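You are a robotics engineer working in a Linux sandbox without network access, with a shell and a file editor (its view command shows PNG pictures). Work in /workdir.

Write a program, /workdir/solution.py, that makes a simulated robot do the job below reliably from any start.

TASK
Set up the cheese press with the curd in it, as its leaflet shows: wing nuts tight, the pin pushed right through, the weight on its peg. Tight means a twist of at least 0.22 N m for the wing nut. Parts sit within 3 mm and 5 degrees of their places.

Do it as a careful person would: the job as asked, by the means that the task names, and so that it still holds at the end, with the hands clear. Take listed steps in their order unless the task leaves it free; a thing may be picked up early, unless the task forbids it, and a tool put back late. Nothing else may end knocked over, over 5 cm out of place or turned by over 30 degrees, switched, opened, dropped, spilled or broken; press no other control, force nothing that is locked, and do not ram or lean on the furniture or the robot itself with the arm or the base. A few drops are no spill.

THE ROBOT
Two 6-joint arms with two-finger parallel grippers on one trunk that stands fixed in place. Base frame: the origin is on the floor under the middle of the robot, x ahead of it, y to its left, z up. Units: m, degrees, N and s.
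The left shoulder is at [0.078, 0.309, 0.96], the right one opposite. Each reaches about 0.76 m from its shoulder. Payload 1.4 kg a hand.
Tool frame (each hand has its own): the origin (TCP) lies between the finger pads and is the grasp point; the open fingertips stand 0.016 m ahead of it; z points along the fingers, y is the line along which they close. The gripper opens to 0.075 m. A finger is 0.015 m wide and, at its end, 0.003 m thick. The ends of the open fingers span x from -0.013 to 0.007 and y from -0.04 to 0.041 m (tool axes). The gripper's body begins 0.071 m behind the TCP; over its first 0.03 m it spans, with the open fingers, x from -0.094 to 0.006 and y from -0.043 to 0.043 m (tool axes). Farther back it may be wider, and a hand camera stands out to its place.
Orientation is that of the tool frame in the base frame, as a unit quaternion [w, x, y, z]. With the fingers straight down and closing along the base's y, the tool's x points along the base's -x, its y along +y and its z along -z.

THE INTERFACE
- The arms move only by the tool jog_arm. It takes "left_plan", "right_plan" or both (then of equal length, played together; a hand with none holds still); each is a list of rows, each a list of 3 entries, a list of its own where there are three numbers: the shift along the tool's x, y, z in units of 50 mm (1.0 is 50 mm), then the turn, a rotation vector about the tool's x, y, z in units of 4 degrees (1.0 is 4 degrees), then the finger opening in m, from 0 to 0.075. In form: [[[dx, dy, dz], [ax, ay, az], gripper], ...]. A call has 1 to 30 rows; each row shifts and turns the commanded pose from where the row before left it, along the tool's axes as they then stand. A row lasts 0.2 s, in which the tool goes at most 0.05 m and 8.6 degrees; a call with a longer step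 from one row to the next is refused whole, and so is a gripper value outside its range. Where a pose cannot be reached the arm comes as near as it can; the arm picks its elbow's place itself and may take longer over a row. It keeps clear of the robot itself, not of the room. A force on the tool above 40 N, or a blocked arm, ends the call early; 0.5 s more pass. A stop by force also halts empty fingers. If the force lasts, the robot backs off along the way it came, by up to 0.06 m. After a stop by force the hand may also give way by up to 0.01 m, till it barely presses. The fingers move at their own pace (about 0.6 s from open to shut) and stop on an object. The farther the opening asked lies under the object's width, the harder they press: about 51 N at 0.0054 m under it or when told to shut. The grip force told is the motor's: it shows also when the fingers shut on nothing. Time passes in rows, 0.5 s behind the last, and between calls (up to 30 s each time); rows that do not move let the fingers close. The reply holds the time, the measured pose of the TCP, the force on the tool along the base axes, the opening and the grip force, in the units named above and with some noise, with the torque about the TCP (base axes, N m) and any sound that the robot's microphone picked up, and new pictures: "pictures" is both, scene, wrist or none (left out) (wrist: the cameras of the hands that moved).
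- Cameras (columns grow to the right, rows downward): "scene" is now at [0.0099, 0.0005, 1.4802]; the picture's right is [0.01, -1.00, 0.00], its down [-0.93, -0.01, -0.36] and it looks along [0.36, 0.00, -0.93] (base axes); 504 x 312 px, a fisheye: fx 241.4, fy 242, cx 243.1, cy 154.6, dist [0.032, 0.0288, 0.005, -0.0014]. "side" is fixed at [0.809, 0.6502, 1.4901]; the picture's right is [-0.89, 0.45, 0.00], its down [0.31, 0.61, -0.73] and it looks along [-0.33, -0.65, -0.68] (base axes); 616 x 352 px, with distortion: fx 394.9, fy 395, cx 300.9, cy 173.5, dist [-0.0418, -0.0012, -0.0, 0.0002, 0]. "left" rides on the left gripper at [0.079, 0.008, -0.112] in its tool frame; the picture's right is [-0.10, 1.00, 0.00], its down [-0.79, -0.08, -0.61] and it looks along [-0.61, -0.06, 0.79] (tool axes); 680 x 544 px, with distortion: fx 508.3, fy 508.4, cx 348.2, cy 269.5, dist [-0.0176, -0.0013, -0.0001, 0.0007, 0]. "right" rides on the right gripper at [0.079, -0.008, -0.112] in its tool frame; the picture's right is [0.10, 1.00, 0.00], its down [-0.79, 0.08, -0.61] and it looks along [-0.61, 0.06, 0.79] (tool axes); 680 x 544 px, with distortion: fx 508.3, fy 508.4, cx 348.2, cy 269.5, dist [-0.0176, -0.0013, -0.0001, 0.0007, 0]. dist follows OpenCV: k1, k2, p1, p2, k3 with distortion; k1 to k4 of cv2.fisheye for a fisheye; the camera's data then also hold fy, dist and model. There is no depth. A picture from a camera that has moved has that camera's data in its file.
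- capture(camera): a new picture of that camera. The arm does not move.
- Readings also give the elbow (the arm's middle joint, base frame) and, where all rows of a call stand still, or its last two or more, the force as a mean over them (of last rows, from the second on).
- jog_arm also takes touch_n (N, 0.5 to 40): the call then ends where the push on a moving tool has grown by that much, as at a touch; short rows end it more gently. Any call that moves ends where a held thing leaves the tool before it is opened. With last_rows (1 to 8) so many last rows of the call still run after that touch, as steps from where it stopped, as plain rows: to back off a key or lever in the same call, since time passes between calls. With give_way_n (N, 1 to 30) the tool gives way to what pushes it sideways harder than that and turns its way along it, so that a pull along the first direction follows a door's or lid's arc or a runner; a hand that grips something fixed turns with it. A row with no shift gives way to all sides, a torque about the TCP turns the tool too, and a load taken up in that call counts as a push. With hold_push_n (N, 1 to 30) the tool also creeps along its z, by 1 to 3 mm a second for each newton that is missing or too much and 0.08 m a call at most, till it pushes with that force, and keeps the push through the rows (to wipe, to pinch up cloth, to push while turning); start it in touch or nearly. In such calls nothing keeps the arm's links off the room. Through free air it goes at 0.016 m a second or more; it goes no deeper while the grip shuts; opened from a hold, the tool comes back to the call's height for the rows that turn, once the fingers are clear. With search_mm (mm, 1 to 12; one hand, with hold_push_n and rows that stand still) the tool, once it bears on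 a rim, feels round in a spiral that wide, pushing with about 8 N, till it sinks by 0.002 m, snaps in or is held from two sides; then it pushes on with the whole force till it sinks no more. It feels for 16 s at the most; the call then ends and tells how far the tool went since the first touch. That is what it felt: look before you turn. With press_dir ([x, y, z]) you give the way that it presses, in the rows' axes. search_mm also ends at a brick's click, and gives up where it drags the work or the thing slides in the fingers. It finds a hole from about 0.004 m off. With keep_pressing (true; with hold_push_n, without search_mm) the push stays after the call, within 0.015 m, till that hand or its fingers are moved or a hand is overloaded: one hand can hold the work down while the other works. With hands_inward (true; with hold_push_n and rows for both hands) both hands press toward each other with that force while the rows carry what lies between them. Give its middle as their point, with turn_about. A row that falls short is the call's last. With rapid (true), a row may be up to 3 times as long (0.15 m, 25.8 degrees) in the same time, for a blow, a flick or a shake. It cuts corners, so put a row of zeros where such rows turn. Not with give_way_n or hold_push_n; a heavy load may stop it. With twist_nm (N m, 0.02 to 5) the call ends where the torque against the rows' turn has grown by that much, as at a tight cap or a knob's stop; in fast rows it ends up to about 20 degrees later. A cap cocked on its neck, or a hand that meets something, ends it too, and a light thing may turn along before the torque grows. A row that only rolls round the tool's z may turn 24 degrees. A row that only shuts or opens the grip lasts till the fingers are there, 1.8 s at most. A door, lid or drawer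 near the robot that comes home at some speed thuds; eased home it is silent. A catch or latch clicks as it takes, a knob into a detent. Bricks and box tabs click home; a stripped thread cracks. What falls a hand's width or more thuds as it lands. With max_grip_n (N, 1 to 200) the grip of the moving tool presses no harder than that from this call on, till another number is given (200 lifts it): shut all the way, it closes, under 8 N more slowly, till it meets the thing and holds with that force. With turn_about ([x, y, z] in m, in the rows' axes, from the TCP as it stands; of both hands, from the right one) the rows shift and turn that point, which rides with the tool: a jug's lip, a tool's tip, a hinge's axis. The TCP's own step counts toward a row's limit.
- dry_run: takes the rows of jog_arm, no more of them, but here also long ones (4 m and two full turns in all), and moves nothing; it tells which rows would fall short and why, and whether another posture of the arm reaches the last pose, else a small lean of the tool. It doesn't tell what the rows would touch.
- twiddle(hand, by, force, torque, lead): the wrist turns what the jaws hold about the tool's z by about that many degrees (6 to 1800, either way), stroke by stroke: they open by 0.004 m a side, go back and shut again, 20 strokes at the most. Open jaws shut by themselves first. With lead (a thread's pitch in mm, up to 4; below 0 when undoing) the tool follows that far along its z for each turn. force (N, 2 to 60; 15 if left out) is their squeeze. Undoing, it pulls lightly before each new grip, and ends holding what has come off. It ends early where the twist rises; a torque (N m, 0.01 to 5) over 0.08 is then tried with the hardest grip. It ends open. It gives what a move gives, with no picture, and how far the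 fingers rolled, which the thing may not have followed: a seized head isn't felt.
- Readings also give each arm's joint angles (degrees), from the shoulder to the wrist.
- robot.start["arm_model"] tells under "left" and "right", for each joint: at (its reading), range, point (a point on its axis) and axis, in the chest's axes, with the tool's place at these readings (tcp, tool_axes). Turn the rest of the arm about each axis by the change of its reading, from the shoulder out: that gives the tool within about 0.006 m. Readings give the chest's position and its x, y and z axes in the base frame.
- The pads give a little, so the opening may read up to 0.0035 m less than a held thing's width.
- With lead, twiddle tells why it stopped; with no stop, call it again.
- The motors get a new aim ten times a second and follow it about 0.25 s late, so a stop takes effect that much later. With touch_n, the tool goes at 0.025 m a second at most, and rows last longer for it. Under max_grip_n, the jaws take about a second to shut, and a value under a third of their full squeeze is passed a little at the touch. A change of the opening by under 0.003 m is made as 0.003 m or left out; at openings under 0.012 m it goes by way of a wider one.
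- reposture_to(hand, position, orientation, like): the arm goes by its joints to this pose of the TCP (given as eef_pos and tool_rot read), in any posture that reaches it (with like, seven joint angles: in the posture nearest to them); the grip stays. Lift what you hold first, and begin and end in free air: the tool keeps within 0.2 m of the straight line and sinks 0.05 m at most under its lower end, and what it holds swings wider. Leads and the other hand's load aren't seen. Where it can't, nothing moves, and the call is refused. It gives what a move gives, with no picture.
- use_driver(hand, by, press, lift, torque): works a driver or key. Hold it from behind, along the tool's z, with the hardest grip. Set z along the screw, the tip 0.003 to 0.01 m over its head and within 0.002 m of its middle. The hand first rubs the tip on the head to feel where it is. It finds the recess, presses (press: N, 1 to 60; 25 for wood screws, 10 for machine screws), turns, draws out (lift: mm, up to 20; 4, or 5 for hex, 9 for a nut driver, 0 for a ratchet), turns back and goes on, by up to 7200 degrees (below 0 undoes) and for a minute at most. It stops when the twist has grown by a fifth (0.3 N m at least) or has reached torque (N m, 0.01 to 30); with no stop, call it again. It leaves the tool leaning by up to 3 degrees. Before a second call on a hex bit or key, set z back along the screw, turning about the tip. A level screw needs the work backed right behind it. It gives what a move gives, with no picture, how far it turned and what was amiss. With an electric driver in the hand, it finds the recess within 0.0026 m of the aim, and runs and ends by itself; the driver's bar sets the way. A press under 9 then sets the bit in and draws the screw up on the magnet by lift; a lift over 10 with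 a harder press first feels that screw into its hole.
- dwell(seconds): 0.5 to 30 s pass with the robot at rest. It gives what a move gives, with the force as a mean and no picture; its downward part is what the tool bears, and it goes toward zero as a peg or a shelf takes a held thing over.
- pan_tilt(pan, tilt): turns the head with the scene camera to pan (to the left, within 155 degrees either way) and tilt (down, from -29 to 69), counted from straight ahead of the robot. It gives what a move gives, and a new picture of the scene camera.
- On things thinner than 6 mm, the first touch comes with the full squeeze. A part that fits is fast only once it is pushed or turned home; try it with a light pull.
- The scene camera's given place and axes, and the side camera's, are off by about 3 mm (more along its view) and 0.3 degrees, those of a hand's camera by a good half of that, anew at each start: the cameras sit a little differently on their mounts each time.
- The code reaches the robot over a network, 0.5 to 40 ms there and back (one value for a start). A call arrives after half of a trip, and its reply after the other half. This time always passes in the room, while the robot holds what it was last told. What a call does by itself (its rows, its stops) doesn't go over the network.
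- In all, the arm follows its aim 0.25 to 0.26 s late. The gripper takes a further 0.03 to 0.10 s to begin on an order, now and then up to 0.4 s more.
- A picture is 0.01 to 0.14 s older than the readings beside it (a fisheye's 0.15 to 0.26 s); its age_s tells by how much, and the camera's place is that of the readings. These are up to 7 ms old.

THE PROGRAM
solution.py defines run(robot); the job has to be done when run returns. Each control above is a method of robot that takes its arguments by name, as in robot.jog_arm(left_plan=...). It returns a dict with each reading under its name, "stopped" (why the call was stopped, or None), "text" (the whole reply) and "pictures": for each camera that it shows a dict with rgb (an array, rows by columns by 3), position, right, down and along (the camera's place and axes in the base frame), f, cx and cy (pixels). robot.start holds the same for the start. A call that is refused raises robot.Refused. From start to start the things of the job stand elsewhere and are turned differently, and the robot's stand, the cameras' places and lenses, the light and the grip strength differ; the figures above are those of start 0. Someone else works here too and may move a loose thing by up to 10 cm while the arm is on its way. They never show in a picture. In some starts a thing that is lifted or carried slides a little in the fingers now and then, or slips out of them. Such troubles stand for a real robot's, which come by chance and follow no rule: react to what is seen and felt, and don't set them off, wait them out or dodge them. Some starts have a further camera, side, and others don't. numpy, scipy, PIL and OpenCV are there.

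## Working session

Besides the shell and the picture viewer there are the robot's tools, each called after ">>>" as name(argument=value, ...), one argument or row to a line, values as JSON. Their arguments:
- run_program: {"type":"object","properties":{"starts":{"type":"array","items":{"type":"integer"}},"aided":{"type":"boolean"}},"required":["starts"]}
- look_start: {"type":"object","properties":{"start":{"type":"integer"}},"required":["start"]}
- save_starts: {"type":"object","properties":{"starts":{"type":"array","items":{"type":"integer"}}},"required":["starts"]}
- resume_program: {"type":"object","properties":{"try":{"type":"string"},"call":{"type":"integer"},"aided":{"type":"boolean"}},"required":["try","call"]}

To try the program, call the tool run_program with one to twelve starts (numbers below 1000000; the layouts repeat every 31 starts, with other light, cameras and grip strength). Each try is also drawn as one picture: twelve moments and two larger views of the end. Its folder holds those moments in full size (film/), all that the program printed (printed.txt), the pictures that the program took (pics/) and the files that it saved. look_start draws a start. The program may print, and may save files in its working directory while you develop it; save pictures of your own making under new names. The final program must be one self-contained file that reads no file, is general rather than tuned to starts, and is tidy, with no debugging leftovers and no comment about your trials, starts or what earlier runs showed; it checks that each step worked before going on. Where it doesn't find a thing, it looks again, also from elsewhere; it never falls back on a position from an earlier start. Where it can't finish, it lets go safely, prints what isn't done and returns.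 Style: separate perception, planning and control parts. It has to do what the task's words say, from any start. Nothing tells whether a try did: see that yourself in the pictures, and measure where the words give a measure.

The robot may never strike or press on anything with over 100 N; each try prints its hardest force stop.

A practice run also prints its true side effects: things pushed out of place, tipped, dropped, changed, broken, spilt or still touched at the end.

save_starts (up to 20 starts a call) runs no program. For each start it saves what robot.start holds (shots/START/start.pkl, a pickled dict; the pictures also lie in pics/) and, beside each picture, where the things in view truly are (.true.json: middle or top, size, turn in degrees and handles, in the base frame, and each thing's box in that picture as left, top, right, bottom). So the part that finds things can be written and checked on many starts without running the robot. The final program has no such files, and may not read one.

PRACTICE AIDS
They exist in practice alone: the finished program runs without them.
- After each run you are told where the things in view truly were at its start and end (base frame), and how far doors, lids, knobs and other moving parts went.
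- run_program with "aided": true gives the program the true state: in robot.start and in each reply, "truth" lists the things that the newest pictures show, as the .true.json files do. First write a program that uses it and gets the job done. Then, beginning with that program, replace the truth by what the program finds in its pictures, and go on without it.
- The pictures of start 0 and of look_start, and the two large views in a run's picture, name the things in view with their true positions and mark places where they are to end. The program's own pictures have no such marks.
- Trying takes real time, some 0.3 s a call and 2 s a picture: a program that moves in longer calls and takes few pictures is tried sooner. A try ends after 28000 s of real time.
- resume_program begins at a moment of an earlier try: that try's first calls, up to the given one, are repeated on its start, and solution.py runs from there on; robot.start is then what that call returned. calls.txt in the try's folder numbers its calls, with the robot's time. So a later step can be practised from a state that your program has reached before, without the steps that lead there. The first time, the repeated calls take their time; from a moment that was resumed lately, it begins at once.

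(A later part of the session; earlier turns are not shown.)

```bash
cd /workdir && grep -n 'plan\|rake\|!!\|inspect lever\|haul\|reach\|CK' runs/072_start152/log.txt | cut -c1-220 | head -60; echo; grep -n 'plan\|rake\|!!\|inspect lever\|haul\|reach\|CK' runs/072_start60/log.txt | cut -c1-220 | head -50
```

```text
1:96 == CK 1parts call 40 cpu 39
2:97 == CK 2base call 41 cpu 39
11:111   reach True miss [-1.4  0.1 -1.1]
13:118     haul miss [ -0.8 -10.7  -9.1] tip [ 541.7 -140.9  805.8]
21:151   reach True miss [0.8 0.1 0. ]
23:155     haul miss [ 1.3 -2.8 -2.8] tip [440.5  17.2 785. ]
31:192   reach True miss [-0.6 -0.1 -0.9]
33:197     haul miss [ 2.1 -4.2 -2.4] tip [432.7  26.7 783.9]
43:228   reach True miss [0.1 0.3 0.3]
45:235     haul miss [-5.7 -9.8 -9.3] tip [ 454.6 -152.5  775.3]
53:269   reach True miss [-1.   0.2  0.9]
55:274     haul miss [ 3.4 -1.  -4.4] tip [401.8  49.6 781. ]
57:294 == CK 3reach call 129 cpu 70
59:304 inspect lever True at [ 692.7 -303.7  743.8] yaw 88.1 tilt 90.7
60:304 plan NONE
61:304 rake lever right cost 112.5 at [94.5 10.9 40.9] way [-79.3 -10.9   0. ] q [ 12.7  70.3  57.3  13.1  93.1 -86.3] tilt 40
68:349   reach True miss [-1.3 -0.3  1.3]
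69:352     haul miss [-1.8  0.1  0.4] tip [ 720.  -202.2  746.2]
70:356     haul miss [ 8.7  2.1 -0.8] tip [ 651.7 -210.8  745.5]
73:370 inspect lever True at [ 617.  -317.2  766.9] yaw 97.3 tilt 47.8
74:370 plan lever right pinch 13 cost 15.7 tilt 48 -> stage
76:386   reach False miss [ -4.    4.  -60.7]
78:399 inspect lever True at [ 622.5 -321.8  753.2] yaw 96.4 tilt 93.6
79:399 plan lever right pinch 69 cost 50.1 tilt 19 -> stage
87:443   reach True miss [-0.   0.5 -2.8]
89:454 !! While lever: the lever is not in the hand as it should be <pick>.
91:480 inspect lever True at [ 637.5 -316.6  747. ] yaw 96.9 tilt 90.0
92:480 plan NONE
93:480 rake lever right cost 113.6 at [-82.1  15.   24.9] way [-78.9  12.9   0. ] q [ -4.3  63.5  60.1  32.   92.2 -85.5] tilt 25
101:521   reach True miss [ 0.5  0.2 -1.3]
102:523     haul miss [-4.1  0.7 -0.7] tip [ 649.5 -391.8  751. ]
103:527     haul miss [ 4.8 -4.3 -4.1] tip [ 580.1 -383.9  747.9]
105:541 inspect lever True at [ 624.2 -316.4  760.6] yaw 96.7 tilt 40.4
106:541 plan lever right pinch 18 cost 22.1 tilt 25 -> stage
110:555   reach False miss [ -5.   -0.  -42.8]
112:567 inspect lever True at [ 627.5 -310.7  759. ] yaw 96.4 tilt 37.6
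113:567 plan lever right pinch 11 cost 30.4 tilt 38 -> stage
123:596   reach True miss [ 1.3  1.1 -0.8]
125:607 !! While lever: the lever is not in the hand as it should be <pick>.

1:89 == CK 1parts call 40 cpu 42
2:90 == CK 2base call 41 cpu 42
13:106   reach True miss [-1.1  0.5  0.2]
15:111     haul miss [-0.9 -8.6 -3.7] tip [ 498.5 -137.5  781.5]
28:157   reach True miss [-0.8 -0.   1.2]
32:164     haul miss [ 97.  -39.  -20.1] tip [554.9  10.5 772.4]
41:196   reach True miss [-1.  -0.7 -0.9]
45:203     haul miss [-14.1   9.  -22.3] tip [487.   32.3 772.2]
56:240   reach True miss [-0.7 -0.3  1. ]
58:245     haul miss [-2.3  3.5 -6.6] tip [437.3  58.6 778.7]
60:266 == CK 3reach call 126 cpu 69
61:272 inspect lever True at [ 729.1 -277.1  764.7] yaw 83.5 tilt 17.0
62:272 plan lever right pinch 41 cost 29.9 tilt 58 -> stage
71:299   reach False miss [ -9.7   1.9 -26.9]
73:310 inspect lever True at [ 735.6 -279.1  748.5] yaw 84.4 tilt 90.6
74:310 plan NONE
75:310 rake lever right cost 74.4 at [ 89.9 -15.   -3. ] way [-79.1 -12.1   0. ] q [ 13.5  80.4  58.4 -22.5  94.2 -87.7] tilt 65
103:393   reach True miss [-0.6 -2.1  1.7]
104:396     haul miss [2.  0.7 3.2] tip [ 745.7 -184.3  754.9]
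105:400     haul miss [4.1 2.6 3.2] tip [ 668.7 -194.3  755.2]
108:422 inspect lever True at [ 733.5 -270.2  749.5] yaw 127.4 tilt 89.2
109:422 plan lever right pinch 84 cost 43.2 tilt 26 -> stage
137:532   reach False miss [ -1.9  -2.7 -20.9]
140:545 inspect lever True at [ 718.9 -265.3  746.9] yaw 137.2 tilt 90.0
141:545 plan lever right pinch 85 cost 49.3 tilt 32 -> stage
149:584   reach True miss [-0.9  1.3 -1. ]
156:610 inspect lever True at [ 549.9 -306.6  757.8] yaw 172.1 tilt 89.1
157:610 plan lever right pinch 41 cost 21.6 tilt 22 -> stage
165:627   reach True miss [ 0.2 -0.4  0. ]
```

View /workdir/runs/072_start152/film.png

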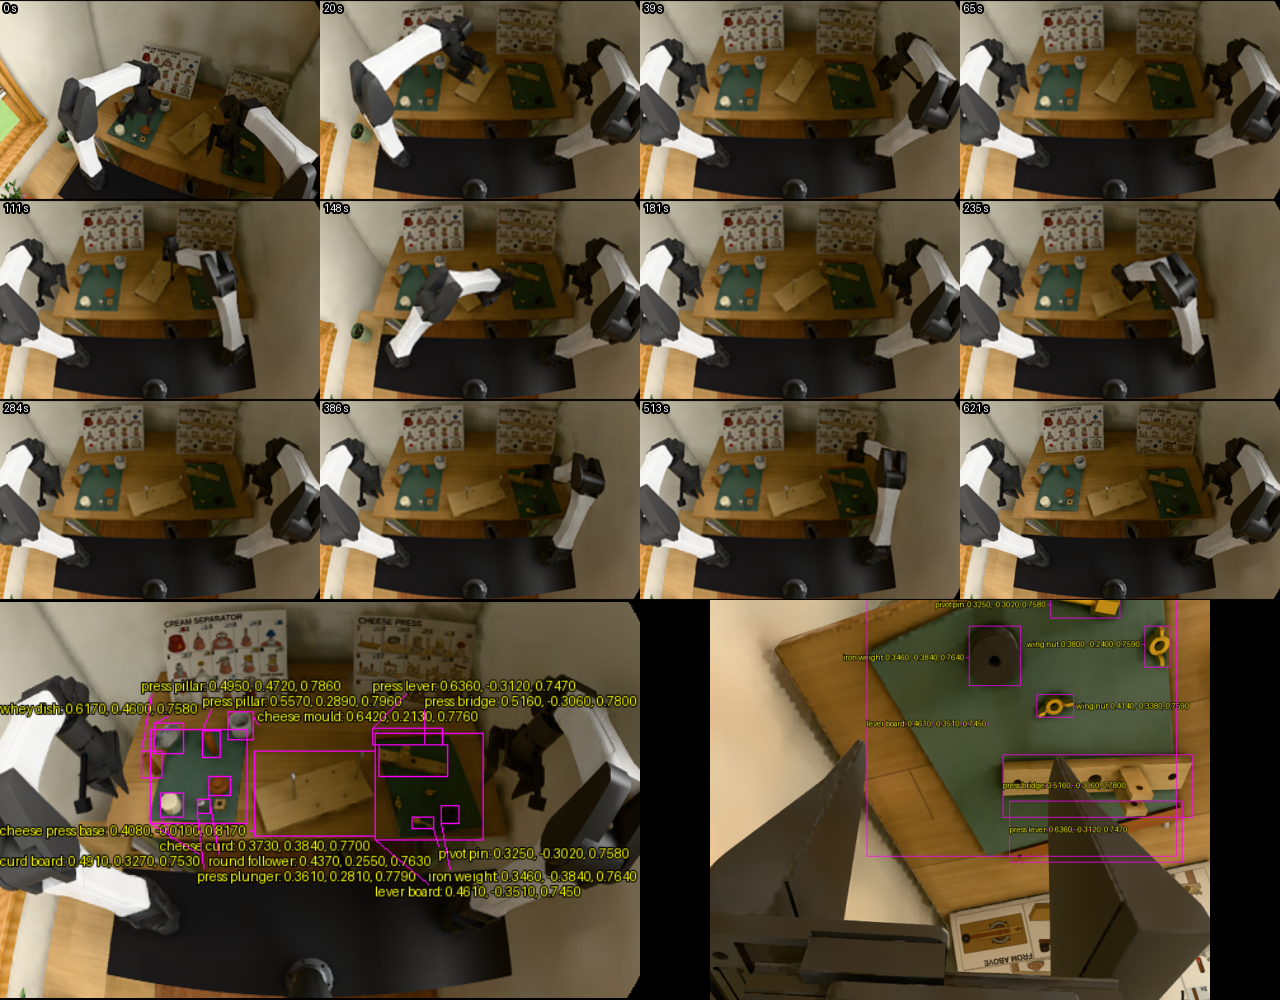

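```bash
cd /workdir && W=170 ./lg 072_start60 266 312 xxx; echo; W=170 ./lg 072_start122 250 345 xxx | sed -n 1,40p; grep -n 'lever' runs/070_start152/log.txt | head -24 | cut -c1-160
```

```text
266 == CK 3reach call 126 cpu 69
272 inspect lever True at [729.1 -277.1 764.7] yaw 83.5 tilt 17.0
272 plan lever right pinch 41 cost 29.9 tilt 58 -> stage
280 v18 catch lever 0.81 moved [-0.2 -1.5 -0.8]
283 stroke 28 miss [-0.9 2.5 -0.3]
283 v19 catch lever 0.77 moved [0. 1.4 -0.3]
285 stroke 0 miss [0.2 -0.6 2.7]
294 settle [-0.1 -0.6 0.6]
294 v20 catch lever 0.74 moved [49.1 -13.1 -14.8]
299 stroke 28 miss [0.6 1.6 2.8]
299 v21 catch lever 0.70 moved [-0.3 -0.1 -0.4]
299 reach False miss [-9.7 1.9 -26.9]
310 anchor right moved [-0.2 0.3 -0.1] lag [0.1 -0.5 2.] [0. -0.6 2.1]
310 inspect lever True at [735.6 -279.1 748.5] yaw 84.4 tilt 90.6
310 plan NONE
310 rake lever right cost 74.4 at [89.9 -15. -3.] way [-79.1 -12.1 0.] q [13.5 80.4 58.4 -22.5 94.2 -87.7] tilt 65

252 stroke 28 miss [1.4 0.4 -0.4]
252 v19 catch base 0.72 moved [-0.5 0.9 -0.1]
254 stroke 28 miss [-0.7 -0.8 3.2]
254 v20 catch base 0.70 moved [0.6 -0.2 0.]
256 stroke 0 miss [-0.3 -0.2 3.1]
264 settle [1.2 1.4 1.5]
264 v21 catch base 0.75 moved [-0.5 0.1 -0.]
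269 stroke 28 miss [1.6 -0.1 0.3]
269 v22 catch base 0.69 moved [-0.1 0.1 -0.]
271 stroke 0 miss [0.1 0.6 1.5]
271 v23 catch base 0.75 moved [0.1 -0.4 0.]
271 reach True miss [-2. 0.5 -0.5]
274 grip right gap 7.6 force 39.9
278 haul miss [-12.8 13.4 -4.8] tip [494.3 42. 808.9]
291 v24 catch base 0.43 moved [0.1 -0. 0.]
304 inspect base True at [445.9 -74.7 817.5] yaw -112.5 tilt 0.0
304 drag right rod 52 way [-2.1 -19.9 0.] cost 6.4 z 60 from [445.9 -74.7] -112.5 to [443.1 -94.3] -111.7
313 v25 catch base 0.81 moved [-1. -1.3 -0.]
315 stroke 28 miss [1.2 0.6 1.2]
315 v26 catch base 0.80 moved [-0. 0.3 -0.]
318 stroke 0 miss [-0.9 -0.1 2.]
326 settle [-0.2 1.5 -1.4]
326 v27 catch base 0.75 moved [-0.5 0.4 0.]
326 reach True miss [-1.4 -0.8 1.]
329 grip right gap 7.6 force 23.3
330 haul miss [1.8 0.8 -2.] tip [425.9 -146. 784.5]grep: runs/070_start152/log.txt: No such file or directory
```

```bash
cd /workdir; export OMP_NUM_THREADS=1 OPENBLAS_NUM_THREADS=1; cat dev/hv.py | head -40; ls runs/070_start152 | head; python dev/hv.py 072_start60 18:70 19:70 20:70 21:70
```

```text
"""viewer of logged fits:  hv.py RUN n[:half_mm] ...   (n = v-number; 'w' for half -> whole picture)"""
import sys; sys.path.insert(0,'/workdir/dev')
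from hlib import *
import hlib, viz
def rundir(r): return sorted(glob.glob(f'/workdir/runs/{r}*'))[-1]
def get(r,n): return undump(f'{rundir(r)}/v{int(n):03d}.pkl')
if __name__=='__main__':
    ims=[]; size=int(os.environ.get('S',400))
    for a in sys.argv[1:]:
        if '_start' in a: run=a; continue
        n,_,half=a.partition(':'); sc,views,free,seen,_r=get(run,n); t=free[-1]
        for v in views:
            c=t.middle(v.postures)
            if os.environ.get('AT'): c=carry(t.pose(v.postures),np.array(eval(os.environ['AT']))*MM)
            ims.append(viz.overlay(v,seen or sc.things,sc.things,None if half=='w' else c,float(half)*MM if half not in('','w') else t.shape.reach*1.4+0.01,size,label=f'{n} {v.camera.parent}',dots=not os.environ.get('RAW'),hand=bool(os.environ.get('HAND'))))
    viz.sheet(ims,min(len(ims),int(os.environ.get('N',4))))
```

```bash
cd /workdir && grep -n 'CK 3' runs/072_start122/log.txt; W=170 ./lg 072_start122 345 440 xxx | sed -n 1,30p; cat dev/cks.py
```

```text
95:387 == CK 3reach call 182 cpu 87
346 inspect base True at [445.2 -87.9 817.5] yaw -112.8 tilt 0.0
346 drag left rod -124 way [-63.9 28.5 -0.] cost 7.5 z 60 from [445.2 -87.9] -112.8 to [412.8 -68.6] -97.6
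359 v28 catch base 0.77 moved [-0.3 -0.9 -0.]
361 stroke 28 miss [-0.2 -0.6 -2.7]
361 v29 catch base 0.76 moved [0.3 0. -0.]
364 stroke 0 miss [0.2 -1.2 -0.4]
364 v30 catch base 0.68 moved [-0.3 0.2 -0.]
364 reach True miss [-0.6 1.6 0.4]
366 grip left gap 7.6 force 37.5
369 haul miss [-7.6 0.8 -6.9] tip [424.7 57.5 776.6]
385 inspect base True at [408.9 -67.8 817.5] yaw -97.5 tilt 0.0
387 == CK 3reach call 182 cpu 87
394 anchor right moved [-0.3 0.5 0.5] lag [0.5 -0.5 1.4] [0.5 -0.3 1.]
394 inspect lever True at [732.4 -277.1 764.5] yaw 83.4 tilt 16.8
394 plan lever right pinch 42 cost 28.4 tilt 58 -> stage
404 v31 catch lever 0.81 moved [2.7 -4.3 -1.7]
406 stroke 28 miss [-1.9 -3.8 0.5]
406 v32 catch lever 0.80 moved [-0.5 3.6 -0.1]
408 stroke 28 miss [-0. 1.1 -1.6]
408 v33 catch lever 0.77 moved [0.6 0.4 -0.]
411 stroke 0 miss [-0. 2.4 3.]
419 settle [2. -0.5 4.4]
419 v34 catch lever 0.73 moved [28.8 -4.9 -11.6]
423 stroke 28 miss [-1.7 -1.8 1.9]
423 v35 catch lever 0.76 moved [2.4 -0.9 -0.4]
423 reach False miss [-2.2 -3.8 -32.7]
428 anchor right moved [0.2 0.8 0.2] lag [0.5 1.8 -1.4] [0.3 1.9 -1.4]
435 anchor right moved [0.2 -0.5 -0.2] lag [0.2 -0.3 -2.3] [0.3 -0.5 -1.9]
435 inspect lever True at [756.5 -280.3 747.] yaw 85.2 tilt 90.0
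435 plan NONE
import sys; sys.path.insert(0,'/workdir/dev')
from hlib import *
import hlib, builtins; hlib.say=lambda *a: None; print=builtins.print
np.set_printoptions(precision=1,suppress=True,linewidth=170)
def sc_of(f):
    d=undump(f)
    if len(d)==3: return d[0].scene, d[0].hands.parked()
    sc=d[0]; return sc,{h:Posture(l,Hands.PARK,0,WIDE_OPEN) for h,l in sc.limbs.items()}
def built(f,n=10):
    sc,post=sc_of(f); sc.failed_takes=[]
    for seat in seats()[:n]:
        loose=[x for x in sc.all(seat.kind) if not x.parent]
        if loose: loose[0].assume(seat.pose,SEATED,sc.all(seat.host)[0])
    return sc,post
```

View /workdir/tmp/a.png

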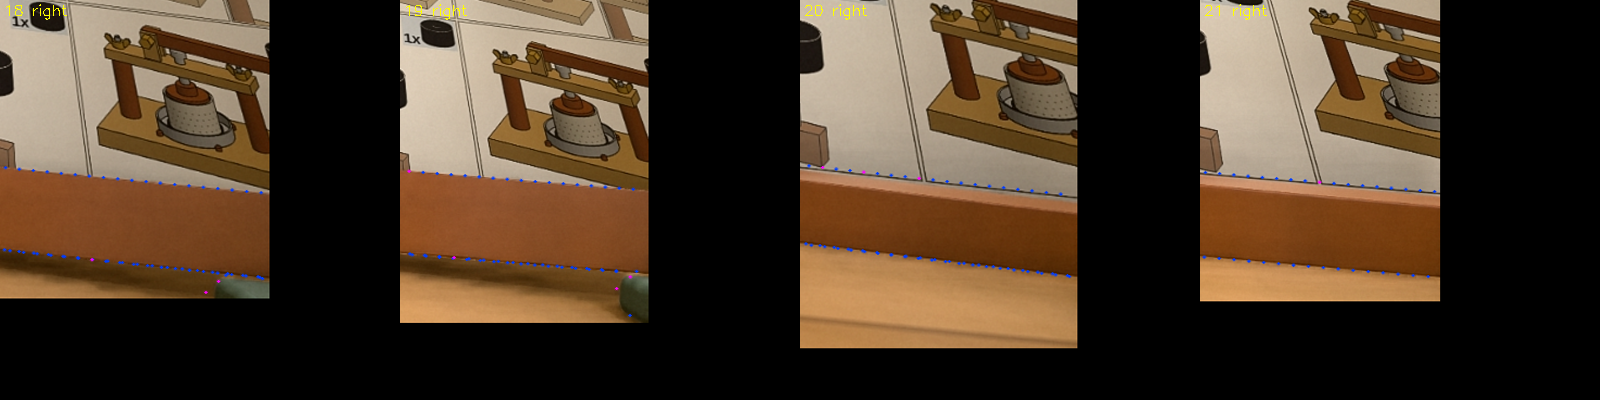

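```bash
cd /workdir && grep -n -A14 'CK 3' runs/072_start91/log.txt | cut -c1-150; for r in 071_start122 071_start29 071_start60 071_start91; do echo == $r; grep -A12 'CK 3' runs/$r/log.txt | cut -c1-120; done; grep -n -A6 'def topples' src/*.py
```

```text
55:274 == CK 3reach call 118 cpu 72
56-279     anchor right moved [ 0.1 -6.5 -0.9] lag [-0.8 -1.1  1.5] [-0.3 -1.   1.3]
57-282 inspect lever True at [ 731.2 -277.8  764.6] yaw 83.5 tilt 15.8
58-282 plan lever right pinch 42 cost 24.6 tilt 52 -> stage
59-291   v18 catch lever 0.75 moved [-8.7 -5.8  2.5]
60-294     stroke 28 miss [-2.8  0.1  0.7]
61-294   v19 catch lever 0.66 moved [ 2.5  5.7 -3. ]
62-297     stroke 28 miss [-0.8 -0.1 -0.9]
63-297   v20 catch lever 0.83 moved [ 9.7  0.  -1.8]
64-299     stroke 28 miss [-0.1 -0.  -1.1]
65-299   v21 catch lever 0.80 moved [-0.3  0.1 -0.3]
66-302     stroke 0 miss [0.7 0.7 0.9]
67-302   v22 catch lever 0.78 moved [-0.  -0.5 -0. ]
68-302   reach True miss [-1.8  1.   0.3]
69-304   grip right gap 6.6 force 43.4
== 071_start122
288 == CK 3reach call 138 cpu 66
294 inspect lever True at [ 732.6 -277.2  764.4] yaw 83.6 tilt 17.0
294 plan lever right pinch 84 cost 61.0 tilt 60 -> stage
294 rake lever right cost 62.1 at [ 4.4  5.5 30.9] way [  5.1  45.7  -0.  -79.5  -8.6   0. ] q [  7.4  67.8  67.9  -4.1 
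326   v23 catch lever 0.79 moved [ 0.7  0.4 -0.2]
328     stroke 28 miss [-0.4  3.   1.9]
328   v24 catch lever 0.83 moved [0. 0. 0.]
330     stroke 28 miss [3.6 0.3 1.8]
330   v25 catch lever 0.83 moved [-0.1  0.  -0. ]
333     stroke 28 miss [-0.1 -0.2  2. ]
333   v26 catch lever 0.84 moved [ 0. -0. -0.]
335     stroke 0 miss [-0.1 -0.4  1.3]
335   v27 catch lever 0.78 moved [-0.   0.   0.2]
== 071_start29
332 == CK 3reach call 152 cpu 69
339 inspect lever True at [ 728.  -277.4  764. ] yaw 83.4 tilt 16.0
339 plan lever right pinch 84 cost 72.9 tilt 61 -> stage
339 rake lever right cost 69.5 at [-76.2   5.2  30.9] way [ 10.6  91.3  -0.  -79.9  -4.7   0. ] q [ -0.2  66.4  65.2  -0
359   v24 catch lever 0.73 moved [-0.7  0.1  0.8]
362     stroke 28 miss [-0.3  1.2  2.6]
362   v25 catch lever 0.80 moved [-0.4  0.4  0.4]
364     stroke 28 miss [0.4 0.9 1.8]
364   v26 catch lever 0.81 moved [-0.3 -0.2  0.2]
367     stroke 0 miss [0.  1.2 0. ]
367   v27 catch lever 0.75 moved [ 1.4  0.3 -0.8]
367   reach True miss [-0.5  0.5 -1.5]
368     haul miss [ -8.3   0.  -19.2] tip [ 708.9 -349.3  754.5]
== 071_start60
334 == CK 3reach call 157 cpu 74
340 inspect lever True at [ 728.9 -277.4  764.4] yaw 83.4 tilt 16.9
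340 plan lever right pinch 39 cost 48.6 tilt 58 -> stage
340 rake lever right cost 61.8 at [ 4.4  5.5 30.9] way [  5.3  45.7  -0.  -79.5  -8.7   0. ] q [  7.4  66.9  68.3  -3.8 
373   v24 catch lever 0.80 moved [-0.1 -0.5 -0.4]
376     stroke 28 miss [-2.5  2.3 -0.8]
376   v25 catch lever 0.81 moved [ 0.2 -0.1 -0.2]
378     stroke 28 miss [-0.3  0.7  0.7]
378   v26 catch lever 0.81 moved [-0.1  0.  -0. ]
380     stroke 0 miss [ 1.4 -0.7  3.7]
388     settle [-0.5 -1.2  0.9]
388   v27 catch lever 0.66 moved [-6.9  0.1 -3.7]
393     stroke 28 miss [2.3 0.4 4.4]
== 071_start91
263 == CK 3reach call 120 cpu 56
271 inspect lever True at [ 731.1 -277.8  764.7] yaw 83.3 tilt 15.6
271 plan lever right pinch 40 cost 46.9 tilt 60 -> stage
271 rake lever right cost 62.0 at [ 4.4  5.1 30.9] way [  5.4  45.7  -0.  -79.5  -8.6   0. ] q [  7.3  67.1  68.5  -4.1 
306     anchor right moved [0.2 0.4 0. ] lag [-0.2 -1.3 -0.3] [-0.2 -1.3 -0.3]
306   v17 catch lever 0.73 moved [-3.6  1.2 -0.5]
309     stroke 28 miss [-1.2  1.3 -2.3]
309   v18 catch lever 0.74 moved [ 0.3 -0.1 -0.4]
312     stroke 0 miss [ 1.2 -0.1  2.8]
319     settle [1.2 0.4 0.9]
319   v19 catch lever 0.68 moved [-0.9  0.1 -0.2]
324     stroke 28 miss [0.7 0.3 2.2]
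324   v20 catch lever 0.77 moved [ 1.2 -0.1  0.3]
src/20_frames.py:87:    def topples(self):
src/20_frames.py-88-        return self.kind in ("pillar", "plunger") and not self.parent and abs(self.guess[2, 2]) > 0.9
src/20_frames.py-89-
src/20_frames.py-90-    def play(self):
src/20_frames.py-91-        """How far from its place a seated part may be seen."""
src/20_frames.py-92-        return 0.0025 + 1.5 * self.error.spread[:3].max()
src/20_frames.py-93-
```

```bash
cd /workdir && cat src/26_scene.py
```

```text
class Scene:
    """What is known of the table and of the things on it."""

    def __init__(self, limbs):
        self.limbs, self.things, self.wood, self.failed_takes = limbs, [], {}, []
        self.rng, self.table = np.random.default_rng(0), Table()
        self.unseen_height = 0

    def all(self, kind):
        return [thing for thing in self.things if thing.kind == kind]

    def held(self, hand):
        return next((thing for thing in self.things if thing.parent == hand), None)

    def loose(self):
        """The things that lie about: not in a hand and not in the press."""
        return [thing for thing in self.things if thing.parent is None and thing.kind != "base"]

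    def press(self):
        return [part for base in self.all("base") for part in self.group(base)]

    def group(self, thing):
        """A thing and all that it bears."""
        return [thing] + [part for borne in self.things if borne.parent is thing for part in self.group(borne)]

    def besides(self, thing):
        """All things but this one, and but what is taken to be one of its kind in its place."""
        return [other for other in self.things
                if other.kind != thing.kind or other.parent in HANDS or norm(other.middle() - thing.middle()) > 0.045]

    def shifting(self, host):
        """What a touch on a host may shift: the base, and the lever within its play."""
        return self.all("base") + [host] * (host.kind == "lever")

    def on_base(self):
        """The loose parts that lie on the base or lean on it."""
        base, = self.all("base")
        deck = box(both(148), both(63), (DECK - 2, ROD_TOP))
        return [thing for thing in self.loose() if thing.kind not in FLAT
                and deck.distance(carry(inverse(base.pose()) @ thing.pose(), thing.shape.points)).min() < 0]

    def ground(self, places):
        """The height of the table, or of the board or the base on it."""
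        heights = np.full(len(places), TABLE_TOP)
        for thing in self.all("board") + self.all("base"):
            slab = thing.shape.solids[0]
            under = slab.distance(carry(inverse(thing.pose()), np.c_[places, heights * 0 + TABLE_TOP + 0.007])) < 0
            heights[under] = TABLE_TOP + slab.corners[:, 2].max()
        return heights

    def room_distance(self, points, nearer=1):
        """How far the points are from the wall, the trunk, the leaflets and, so many times over, the table."""
        top = nearer * (points[..., 2] - TABLE_TOP - self.unseen_height)
        top = np.maximum(top, self.table.near - 0.01 - points[..., 0])
        gaps = np.minimum(top, points[..., 1] - self.table.right)
        near = points[..., 0] < 0.28
        for solid in TRUNK if near.any() else ():
            gaps[near] = np.minimum(gaps[near], solid.distance(points[near]))
        for pose in self.table.leaflets:
            gaps = np.minimum(gaps, LEAFLET.distance(carry(inverse(pose), points)))
        return gaps

    def cells(self, step):
        """Places on the table in front of the leaflets."""
        table = self.table
        places = grid(np.arange(table.near - 0.01, 0.82, step), np.arange(table.right + 0.005, table.left, step))
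        behind = [carry(inverse(pose), np.c_[places, np.zeros(len(places))]) for pose in table.leaflets]
        return places[np.all([(p[:, 0] < -0.005) | (np.abs(p[:, 1]) > 0.23) for p in behind], axis=0)]

    def sheets(self, views, whole=False):
        """What the views show of the table top, or all that they show."""
        for camera in {view.camera.parent for view in views} - set(self.wood):
            self.wood[camera] = wood_tint([view for view in views if view.camera.parent == camera])
        floor = None if whole else np.pad(self.cells(0.005), ((0, 0), (0, 1)), constant_values=TABLE_TOP)
        sheets = [Sheet(view, self.wood[view.camera.parent], floor) for view in views]
        for sheet, thing in itertools.product(sheets, self.things):
            if thing.kind != "board":
                sheet.explain(thing)
        return sheets

    def learn_table(self, view):
        """From the head's picture: the table and its two boards."""
        sheet, = self.sheets([view], whole=True)
        self.table.learn(sheet, self.rng)
        self.things = []
        search = Search(self, [sheet], self.cells(Search.CELL))
        for _ in range(2):
            board, fit = search.find("board")
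            if fit < 0.3:
                raise Trouble("the boards are not to be seen")
            self.things.append(board)
            sheet.explain(board)

    def learn_things(self, head_view, views):
        """From the hands' pictures: how the arms truly stand, and where the parts are."""
        for limb in self.limbs.values():
            own = self.sheets([view for view in views if view.camera is limb.camera], whole=True)
            calibrate(limb, own, self.things, self.rng)
            self.tie([sheet.view for sheet in own], [], (12, 8))
        self.tie(views + [head_view], self.things, (6, 4))
        for kinds, shown, least in ((["base"], views + [head_view], 0.3), (COUNTS, views, 0.5), (COUNTS, views, 0.3)):
            self.search(shown, kinds, least)
            self.tie(views + [head_view], self.things, (5, 3))

    def review(self, views):
        """Forgets the loose parts that the views do not bear out, and looks for all that is missing."""
        self.follow(views, [], reaches=(8, 5))
        self.tie(views, self.loose() + self.all("base"), (6, 4, 3))
        self.things = [thing for thing in self.things
                       if thing not in self.loose() or thing.kind == "board" or self.fit(thing, views) > 0.3]
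        self.search(views, COUNTS, 0.3)
        for thing in self.loose():
            thing.recentre()

    def search(self, views, kinds, poorest):
        """Adds what is still missing of these kinds, as far as it shows; the clear finds come first."""
        sheets = self.sheets(views)
        search = Search(self, sheets, self.cells(Search.CELL))
        for least in (0.5, poorest):
            for kind in kinds:
                while len(self.all(kind)) < COUNTS[kind]:
                    thing, fit = search.find(kind)
                    if fit < least:
                        break
                    self.things.append(thing)
                    for sheet in sheets:
                        sheet.explain(thing)

    def tie(self, views, free, reaches):
        """Fits the arms' errors, and the places of the free things, to many views at once."""
        hands = {view.camera.parent for view in views} & set(HANDS)
        errors = [error for hand in sorted(hands) for error in self.limbs[hand].errors()]
        errors += [view.postures[view.camera.parent].error if view.camera.parent else view.camera.error
                   for view in views]
        adjust(views, self.things, errors + [thing.error for thing in free], self.things, reaches)

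    def follow(self, views, free, seen=None, reaches=(8, 4, 3)):
        """Fits the free things, and the arms as they stood, to pictures from close by."""
        postures = [view.postures[frame.parent] for view in views for frame in (view.camera, *free)
                    if frame.parent in HANDS]
        adjust(views, seen or self.things, [frame.error for frame in dict.fromkeys(postures + free)], self.things,
               reaches)

    def triangulate(self, thing, earlier, views):
        """Fits a held part to the press with an earlier view from another side; what that adds is put down to the arm."""
        error, things = views[-1].postures[thing.parent].error, self.press() + [thing]
        earlier.postures[thing.parent].error = error
        for posture in earlier.postures.values():
            posture.error.spread *= 5
        self.follow([earlier, *views], things, things, (6, 4, 3))
        error.centre, error.spread = error.value, error.spread / 5

    def catch(self, thing, views, seen=None):
        """Fits a thing that may be well off its guess, and tells its fit; a far leap has to fit clearly better."""
        def fit_from(start, reaches):
            errors.set(start)
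            self.follow(views, [thing], seen, reaches)
            tried.extend([start, errors.values()])
            matches, leap = matches_of(views, group, self.things, 3), norm(off_by(errors.values(), tried[0]))
            return support(matches) - leap * (0.008 + 0.5 / (extent(matches) + 1)), support(matches), leap, tried[-1]

        def off_by(values, others):
            return (values - others)[..., :6] / spread

        hands = {frame.parent for frame in (thing, *(view.camera for view in views))}
        errors = Errors([thing.error] + [views[-1].postures[hand].error for hand in HANDS if hand in hands])
        group, spread, tried = self.group(thing), thing.error.spread, []
        score, fit, leap, best = fit_from(errors.values(), (8, 4, 3))
        thing.error.spread = 4 * spread
        for count, enough in enumerate(np.linspace(0.68 if thing.kind == "base" else 0.76, 0.52, 14)):
            if fit < enough:
                errors.set(best)
                thing.error.value = thing.error.value + 2 * spread * self.rng.normal(size=6) * (count % 3 > 0)
                for start in leaps(matches_of(views, group, self.things, 50), errors, self.rng, score - 0.08):
                    if norm(off_by(np.array(tried), start)).min() > 0.7 and (found := fit_from(start, (6, 3)))[0] > score + 0.03:
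                        score, fit, leap, best = found
        errors.set(best)
        thing.error.spread = spread
        if leap > 2:
            thing.recentre()
        self.follow(views, [thing], seen, [3])
        return self.fit(thing, views)

    def fit(self, thing, views):
        """The share of the thing's edges that the views bear out."""
        return support(matches_of(views, self.group(thing), self.things, 3))

    def tint(self, thing, views):
        """How well the colours in the views speak for the thing."""
        points, votes = carry(thing.pose(), thing.shape.tinted[:, 0] + MM * thing.shape.tinted[:, 1]), [0]
        for view in views:
            pixels = view.lens.index(carry(inverse(view.pose()), points[view.unhidden(points, self.things)]))
            votes.extend(likeness(thing.shape.stuff)[view.labels(self.wood[view.camera.parent]).ravel()[pixels]])
        return np.mean(votes)

    def confirm(self, thing, views):
        """False if the views show that a part does not sit in the press as is assumed; it then counts as loose."""
        self.follow(views, self.shifting(thing.parent) + [thing], self.press())
        for shifted in self.shifting(thing.parent):
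            self.catch(shifted, views, self.press())
        seated, fit = (thing.local(), thing.error.spread, thing.parent, thing.pivot), self.fit(thing, views)
        shown, play = extent(matches_of(views, [thing], self.things, 3)), thing.play()
        middle, axis = thing.middle(), thing.pose()[:3, 2]
        thing.assume(thing.local(), spread_of([2, 2, 4], 3), thing.parent)
        best = self.catch(thing, views, self.press())
        elsewhere = norm(thing.middle() - middle) > play or angle_between(thing.pose()[:3, 2], axis) > 5 * DEG
        if elsewhere and best > max(fit + 0.2, 0.5) or shown > 40 and (fit if elsewhere else best) < 0.22:
            thing.assume(thing.pose(), LOCATED)
            return False
        thing.assume(*seated)
        return True

    def discover(self, thing, guesses, views):
        """Adds a part to the press if the views clearly show it near one of these poses on its host."""
        def fit_at(guess):
            thing.assume(guess, *seated)
            return self.fit(thing, views)

        before, seated = self.things, (thing.error.spread, thing.parent, thing.pivot)
        self.things = self.besides(thing) + [thing]
        for shifted in self.shifting(thing.parent):
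            self.catch(shifted, views, self.press())
        fit_at(max(guesses, key=fit_at))
        middle, fit = thing.middle(), self.catch(thing, views, self.press())
        least_tint = -1 if thing.shape.shiny else {"red": 0, "brass": 0.5 - 2 * fit}.get(thing.shape.stuff, -0.3)
        if (fit > 0.4 and norm(thing.middle() - middle) < thing.play()
                and self.tint(thing, views) > least_tint and self.confirm(thing, views)):
            return True
        self.things = before
        thing.assume(guesses[0], *seated)
        return False

    def locate(self, thing, views, radius):
        """Looks for a thing within a radius of where it was, and tells its fit; a board may have been shoved, too."""
        self.things.remove(thing)
        self.follow(views, [])
        for board in self.all("board"):
            if support(matches := matches_of(views, [board], self.things, 3)) < 0.35 and extent(matches) > 30:
                self.catch(board, views)
        cells = self.cells(Search.CELL)
        search = Search(self, self.sheets(views), cells[norm(cells - thing.middle()[:2]) < radius])
        found, fit = search.find(thing.kind, [thing.pose()])
        self.things.append(thing)
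        if fit <= 0.4:
            return 0
        thing.assume(found.pose(), found.error.spread / 2)
        fit = max(fit, self.catch(thing, views))
        pose = self.mouth_found(thing, views) if thing.kind == "mould" else thing.pose()
        thing.assume(pose, LEVEL if thing.kind in FLAT else LOCATED)
        return fit

    def mouth_found(self, mould, views):
        """The mould's pose with its mouth at the end that shows an inner rim; its outline is the same both ways."""
        def evidence(pose):
            matches = matches_of(views, [Thing("mould", pose, LOCATED)], self.besides(mould), 3)
            return (support(matches) - 0.5) * (extent(matches) + 8) + 5 * pose[2, 2]

        return max(mould.pose(), mould.pose() @ turn(X * np.pi, mould.shape.middle), key=evidence)
```

```bash
cd /workdir && export OMP_NUM_THREADS=1 OPENBLAS_NUM_THREADS=1 && rm -rf tmp/src_072 && cp -r src tmp/src_072 && cat dev/ed.py && cat > tmp/e1.py <<'EOF'
import sys; sys.path.insert(0,'/workdir/dev')
from ed import sub
sub('52','''    HOVER, PULL = 0.008, 0.08
''','''    HOVER, PULLS = 0.008, np.arange(0.02, 0.085, 0.01)
''')
sub('52','''    def best(self):
        """The take that leaves the fingers just above the part, and the pull from there."""
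        options = []
        for edge in self.edges():
            pull = unit(self.inward(edge)) * self.PULL
            axes = rotation(align(X, -unit(pull))) @ self.AXES.reshape(-1, 3, 3)
            tools = pose_of(axes, edge + Z * self.HOVER - axes @ self.TIP)
            way = np.r_[edge[:2], self.points[:, 2].min() + 0.005] + np.linspace(0.3 * pull, 1.3 * pull, 8)
            costs = 60 * np.logical_or.accumulate(self.others.distance(way) < 0).mean() + 100 * norm(self.inward(edge))
            costs += np.maximum(*(tool_costs(self.space, np.stack([tools, other, shift(-0.2 * pull) @ tools], axis=1), RAKE.opening)
                                  for other in (tools @ shift(-Z * BACK), shift(pull) @ tools)))
            options.append((Take(costs.min(), self.hand, RAKE, inverse(self.thing.pose()) @ tools[np.argmin(costs)]), pull))
        take, pull = min(options, key=lambda option: option[0].cost)
        if take.cost == np.inf:
            raise Trouble(f"the {self.thing.kind} is out of reach")
        return take, pull
''','''    def free_pull(self, edge):
        """The longest pull at an edge that leaves room for a finger in front of the part, and shoves nothing."""
        pulls = np.outer(self.PULLS, unit(self.inward(edge)))
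        ahead = np.r_[edge[:2], self.points[:, 2].min() + 0.005] + pulls + 0.035 * unit(pulls)
        return [0 * X, *pulls[np.logical_and.accumulate(self.others.distance(ahead) > 0)]][-1]

    def best(self):
        """The take that leaves the fingers just above the part and the pull from there, or None."""
        options = []
        for edge in self.edges():
            if (pull := self.free_pull(edge)).any():
                axes = rotation(align(X, -unit(pull))) @ self.AXES.reshape(-1, 3, 3)
                tools = pose_of(axes, edge + Z * self.HOVER - axes @ self.TIP)
                runs = [np.stack([tools, other, shift(-0.2 * pull) @ tools], axis=1)
                        for other in (tools @ shift(-Z * BACK), shift(pull) @ tools)]
                costs = tool_costs(self.space, np.array(runs), RAKE.opening).max(axis=0)
                cost = costs.min() + 100 * norm(self.inward(edge)) - 700 * norm(pull)
                options.append((Take(cost, self.hand, RAKE, inverse(self.thing.pose()) @ tools[np.argmin(costs)]), pull))
        return min((option for option in options if option[0].cost < np.inf), key=lambda option: option[0].cost, default=None)
''')
sub('90','''            if raking.better_than(take):
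                hands.rake(thing, *raking.best())
''','''            if raking.better_than(take) and (stroke := raking.best()):
                hands.rake(thing, *stroke)
''')
sub('26','''        thing.assume(pose, LEVEL if thing.kind in FLAT else LOCATED)
''','''        sunk = max(0, TABLE_TOP - carry(pose, thing.shape.points)[:, 2].min())
        thing.assume(shift(Z * sunk) @ pose, LEVEL if thing.kind in FLAT else LOCATED)
''')
EOF
python tmp/e1.py; grep -n 'LOCATED =\|^LEVEL\|^FREE\|^FLAT' src/*.py; sed -i "s/^trace(Raking, 'best', lambda s, r: f/trace(Raking, 'best', lambda s, r: 'rake NONE' if not r else f/" dev/harness.py; sed -i 's/if R.better_than(take): h.rake(t, \*R.best()); continue/if R.better_than(take) and (k := R.best()): h.rake(t, *k); continue\n            if not take.hand: raise Trouble("no take")/' dev/x_lever.py; ./build.sh dev/harness.py dev/x_run.py; cat src/20_frames.py | sed -n 1,166p
```

```text
def sub(path, old, new, count=1):
    path = '/workdir/' + (path if '/' in path else 'src/' + path)
    import glob
    path, = glob.glob(path + '*') if not path.endswith('.py') else [path]
    s = open(path).read()
    assert old in s, (path, old)
    open(path, 'w').write(s.replace(old, new, count))
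def cut(path, first, last, new):
    """replace from the start of `first` up to (not including) `last`"""
    import glob
    path = '/workdir/' + (path if '/' in path else 'src/' + path)
    path, = glob.glob(path + '*') if not path.endswith('.py') else [path]
    s = open(path).read(); i = s.index(first); j = s.index(last, i) if last else len(s)
    open(path, 'w').write(s[:i] + new + s[j:])
src/10_parts.py:57:FLAT = ("board", "base", "holder")
src/24_search.py:85:FREE, LEVEL = spread_of(4, 8), spread_of([5, 5, 0.05], [0.02, 0.02, 5])
src/24_search.py:86:LOCATED = spread_of([3, 3, 1.2], [1.5, 1.5, 4])
src/52_moves.py:79:LEVELLING_PINCHES = peg_pinches(0) + [Pinch((x, 0, 13), Y, 14, 7, 1.5) for x in (55, 78)]

# ======================================================================================
# Perception
# ======================================================================================

def spread_of(shift_mm, turn_deg):
    return np.r_[np.broadcast_to(shift_mm, 3) * MM, np.broadcast_to(turn_deg, 3) * DEG]


class Error:
    """Six small unknown corrections, and how far they are expected to lie from a centre."""

    def __init__(self, spread):
        self.spread, self.value, self.centre = np.array(spread, float), np.zeros(6), np.zeros(6)


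class Errors:
    """Several errors as one vector."""

    def __init__(self, errors):
        self.slots = {error: slice(6 * count, 6 * count + 6) for count, error in enumerate(dict.fromkeys(errors))}

    def values(self):
        return np.concatenate([error.value for error in self.slots])

    def centres(self):
        return np.concatenate([error.centre for error in self.slots])

    def spreads(self):
        return np.concatenate([error.spread for error in self.slots])

    def set(self, values):
        for error, slot in self.slots.items():
            error.value = values[slot]


class Frame:
    """A pose in a parent's axes, known up to an error about a pivot.

    The parent is None (the room), another Frame, a Posture, or the name of the hand that holds it.
    """

    def __init__(self, guess, spread, parent=None, pivot=(0, 0, 0)):
        self.assume(guess, spread, parent, pivot)

    def assume(self, guess, spread, parent=None, pivot=(0, 0, 0)):
        self.guess, self.error, self.parent, self.pivot = guess, Error(spread), parent, np.array(pivot, float)

    def recentre(self):
        """Takes the present pose as the guess for further fits."""
        self.assume(self.local(), self.error.spread, self.parent, self.pivot)

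    def local(self):
        return self.stepped(self.error.value)

    def stepped(self, steps):
        return shift(steps[..., :3]) @ turn(steps[..., 3:], carry(self.guess, self.pivot)) @ self.guess

    def carrier(self, postures):
        return postures[self.parent] if self.parent in HANDS else self.parent

    def pose(self, postures=None):
        parent = self.carrier(postures)
        return parent.pose(postures) @ self.local() if parent else self.local()

    def levers(self, postures):
        """For each error on the way to the room, the twist that it gives this frame."""
        parent = self.carrier(postures)
        axes = parent.pose(postures)[:3, :3] if parent else np.eye(3)
        pivot = carry(self.pose(postures), self.pivot)
        own = np.block([[axes, np.cross(pivot, axes.T).T], [np.zeros((3, 3)), axes]])
        return [(self.error, own)] + (parent.levers(postures) if parent else [])


class Thing(Frame):
    def __init__(self, kind, guess, spread, parent=None):
        self.kind, self.shape = kind, SHAPES[kind]
        super().__init__(guess, spread, parent, self.shape.middle)

    def assume(self, guess, spread, parent=None, pivot=None):
        self.shape = self.shape if parent in HANDS else SHAPES[self.kind]
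        super().assume(guess, spread, parent, self.shape.middle if pivot is None else pivot)

    def middle(self, postures=None):
        return carry(self.pose(postures), self.shape.middle)

    def topples(self):
        return self.kind in ("pillar", "plunger") and not self.parent and abs(self.guess[2, 2]) > 0.9

    def play(self):
        """How far from its place a seated part may be seen."""
        return 0.0025 + 1.5 * self.error.spread[:3].max()


class Limb:
    """How an arm's true joint angles, its stand and its camera's mount differ from what is read.

    The readings are about right for the fingertips at a usual working place, so a joint's offset
    turns the hand there without shifting it.
    """

    PLAY = np.array([0.15, 0.05, 0, 0.03, 0.1, 0.1]) * DEG
    SAG = np.array([0, 0.13, 0, 0.16, 0.16, 0]) * DEG
    SLACK = np.array([0, 0, 0, 0.12, 0.2, 0]) * DEG

    def __init__(self, start, hand):
        self.hand, self.side = hand, 1 if hand == "left" else -1
        self.reckoned, self.chain = Chain(start, hand), Chain(start, hand, self.stand)
        usual = np.array([0.4, 0.3 * self.side, 0.9])
        screws = self.reckoned.screws(self.reckoned.solve(pose_of(tool_axes(0, 0), usual)))
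        self.drift = screws[:3] + np.cross(screws[3:].T, usual).T
        self.offsets = Error(np.array([0.6, 0.8, 1.5, 3, 2, 2]) * DEG)
        lean = turn(np.array([0.16 * self.side, -0.63, 0]) * DEG, self.reckoned.foot)
        self.footing = Frame(lean, spread_of(3, [0.4, 0.4, 0.01]), pivot=usual)
        mount = inverse(read_tool(start, hand)) @ read_camera(start["pictures"][hand])
        self.camera = Frame(mount, spread_of(1.7, 0.17), hand)

    def errors(self):
        return [self.offsets, self.footing.error, self.camera.error]

    def stand(self):
        return shift(-self.drift @ self.offsets.value) @ self.footing.local()

    def bend(self, joints, heading):
        """True minus read angles: fixed offsets, gear play behind the last motion, and sag."""
        centre = carry(self.chain.tool(joints), [-0.04, 0, -0.14])
        load = self.chain.screws(joints).T @ np.r_[-12 * Z, np.cross(centre, -12 * Z)]
        return self.offsets.value - self.PLAY * heading + self.SAG * load + self.SLACK * np.tanh(load / 0.08)


class Posture:
    """An arm as it stood at one reading."""

    def __init__(self, limb, joints, heading, gap):
        self.limb, self.read, self.gap = limb, joints, gap
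        self.strain = limb.bend(joints, heading) - limb.offsets.value
        self.error = Error(np.array([0.1, 0.06, 0.06, 0.17, 0.17, 0.17]) * DEG)
        self.known = None, None

    def joints(self):
        return self.read + self.strain + self.limb.offsets.value + self.error.value

    def pose(self, postures=None):
        state = np.r_[self.joints(), self.limb.footing.error.value]
        if not np.array_equal(state, self.known[0]):
            self.known = state, self.limb.chain.tool(self.joints())
        return self.known[1]

    def levers(self, postures):
        screws = self.limb.chain.screws(self.joints())
        unshifted = screws - np.vstack([self.limb.drift, np.zeros((3, 6))])
        return [(self.error, screws), (self.limb.offsets, unshifted)] + self.limb.footing.levers(postures)

    def bodies(self):
        return hand_bodies(self.pose(), self.gap)


def read_tool(reading, hand):
    w, x, y, z = reading[hand + "_tool_rot"]
    return pose_of(Rotation.from_quat([x, y, z, w]).as_matrix(), reading[hand + "_eef_pos"])


def read_camera(picture):
    axes = np.array([picture["right"], picture["down"], picture["along"]]).T
    return pose_of(Rotation.from_matrix(axes).as_matrix(), picture["position"])
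```

```bash
cd /workdir && export OMP_NUM_THREADS=1 OPENBLAS_NUM_THREADS=1 && sed -n 57,64p runs/072_start152/log.txt | cut -c1-140; cat > tmp/t25.py <<'EOF'
import sys; sys.path[:0]=['/workdir/dev']
from cks import *
f=sys.argv[1]
for n in (10,0):
  for dz in map(float,sys.argv[2:]):
    sc,post=built(f,n); t=sc.all('lever')[0]
    low=carry(t.pose(),t.shape.points)[:,2].min(); t.assume(shift(Z*(TABLE_TOP-low+dz*MM))@t.pose(),LOCATED)
    t0=os.times()[0]; take,goal=Mover(sc,post,t).plan(goal_of(seat_of('lever'),sc.all('base')[0].pose()@seat_of('bridge').pose)); R=Raking(sc,post,t); k=R.best()
    print(f[5:18],n,'low %.1f'%((low-TABLE_TOP)/MM),dz,take.hand and PINCHES['lever'].index(take.pinch),'cost %.1f'%take.cost,'pitch %.0f'%(angle_between((t.pose()@take.take)[:3,2],-Z)/DEG),'rake',R.better_than(take),k and ('%.0f'%k[0].cost,k[0].take[:3,3]/MM,k[1]/MM),'cpu %.0f'%(os.times()[0]-t0),flush=True)
EOF
(python tmp/t25.py runs/072_start152/v016.pkl -3 -1.5 0 > tmp/o1.txt 2>&1 &  python tmp/t25.py runs/072_start60/v022.pkl -1.5 0 > tmp/o2.txt 2>&1; python tmp/t25.py runs/072_start122/v036.pkl 0 >> tmp/o2.txt 2>&1; wait); cat tmp/o1.txt tmp/o2.txt
```

```text
294 == CK 3reach call 129 cpu 70
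304   v18 catch lever 0.79 moved [ 3.3 -2.4 -3.1]
304 inspect lever True at [ 692.7 -303.7  743.8] yaw 88.1 tilt 90.7
304 plan NONE
304 rake lever right cost 112.5 at [94.5 10.9 40.9] way [-79.3 -10.9   0. ] q [ 12.7  70.3  57.3  13.1  93.1 -86.3] tilt 40
339   v19 catch lever 0.68 moved [5.4 3.9 1.6]
342     stroke 28 miss [-1.3  1.2 -0.1]
342   v20 catch lever 0.66 moved [-0.3  0.3  0.1]
Still running in the background as job /tmp/bash_jobs.1000/31c35a14ba8a (pid 8911).
```

```bash
cd /workdir; cat tmp/o1.txt tmp/o2.txt; ps aux --sort=-%cpu | head -5 | cut -c1-200; free -m; ls /tmp/bash_jobs.1000/31c35a14ba8a
```

```text
072_start152/ 10 low -0.0 -3.0 None cost inf pitch 90 rake True ('57', array([95. , 23.1, 30.5]), array([-19.8,  -2.8,   0. ])) cpu 149
072_start152/ 10 low -0.0 -1.5 None cost inf pitch 90 rake True ('57', array([95. , 23.1, 30.5]), array([-19.8,  -2.8,   0. ])) cpu 144
072_start152/ 10 low -0.0 0.0 83 cost 61.7 pitch 24 rake False ('57', array([95. , 23.1, 30.5]), array([-19.8,  -2.8,   0. ])) cpu 148
072_start152/ 0 low -0.0 -3.0 None cost inf pitch 90 rake True ('57', array([95. , 23.1, 30.5]), array([-19.8,  -2.8,   0. ])) cpu 134
072_start152/ 0 low -0.0 -1.5 None cost inf pitch 90 rake True ('57', array([95. , 23.1, 30.5]), array([-19.8,  -2.8,   0. ])) cpu 147
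072_start60/v 10 low -0.3 -1.5 None cost inf pitch 89 rake True ('20', array([ 84.3, -23.1,   9.7]), array([-79.1, -12. ,   0. ])) cpu 131
072_start60/v 10 low -0.3 0.0 None cost inf pitch 89 rake True ('20', array([ 84.3, -23.1,   9.7]), array([-79.1, -12. ,   0. ])) cpu 128
072_start60/v 0 low -0.3 -1.5 None cost inf pitch 89 rake True ('19', array([ 88. , -21.9,  11.4]), array([-79.1, -12. ,   0. ])) cpu 86
072_start60/v 0 low -0.3 0.0 None cost inf pitch 89 rake True ('19', array([ 88. , -21.9,  11.4]), array([-79.1, -12. ,   0. ])) cpu 82
072_start122/ 10 low -1.9 0.0 None cost inf pitch 91 rake True ('32', array([91. , 18.7, 27.6]), array([-79.1, -12.2,   0. ])) cpu 133
072_start122/ 0 low -1.9 0.0 None cost inf pitch 91 rake True ('29', array([94.8, 18.8, 26.6]), array([-79.1, -12.2,   0. ])) cpu 103
USER       PID %CPU %MEM    VSZ   RSS TTY      STAT START   TIME COMMAND
root         1  0.9  0.3  64932 12868 ?        S<Ll 19:12   0:50 /process_api --firecracker-init --addr 0.0.0.0:2024 --max-ws-buffer-size 32768 --block-local-connections --log-vsock-port 5002 --contro
root       408  0.2  0.0      0     0 ?        I    19:12   0:14 [kdamond.0]
               total        used        free      shared  buff/cache   available
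Mem:            3983         418        3449          13         343        3565
Swap:              0           0           0
pid
stderr
stdout
waiter
```

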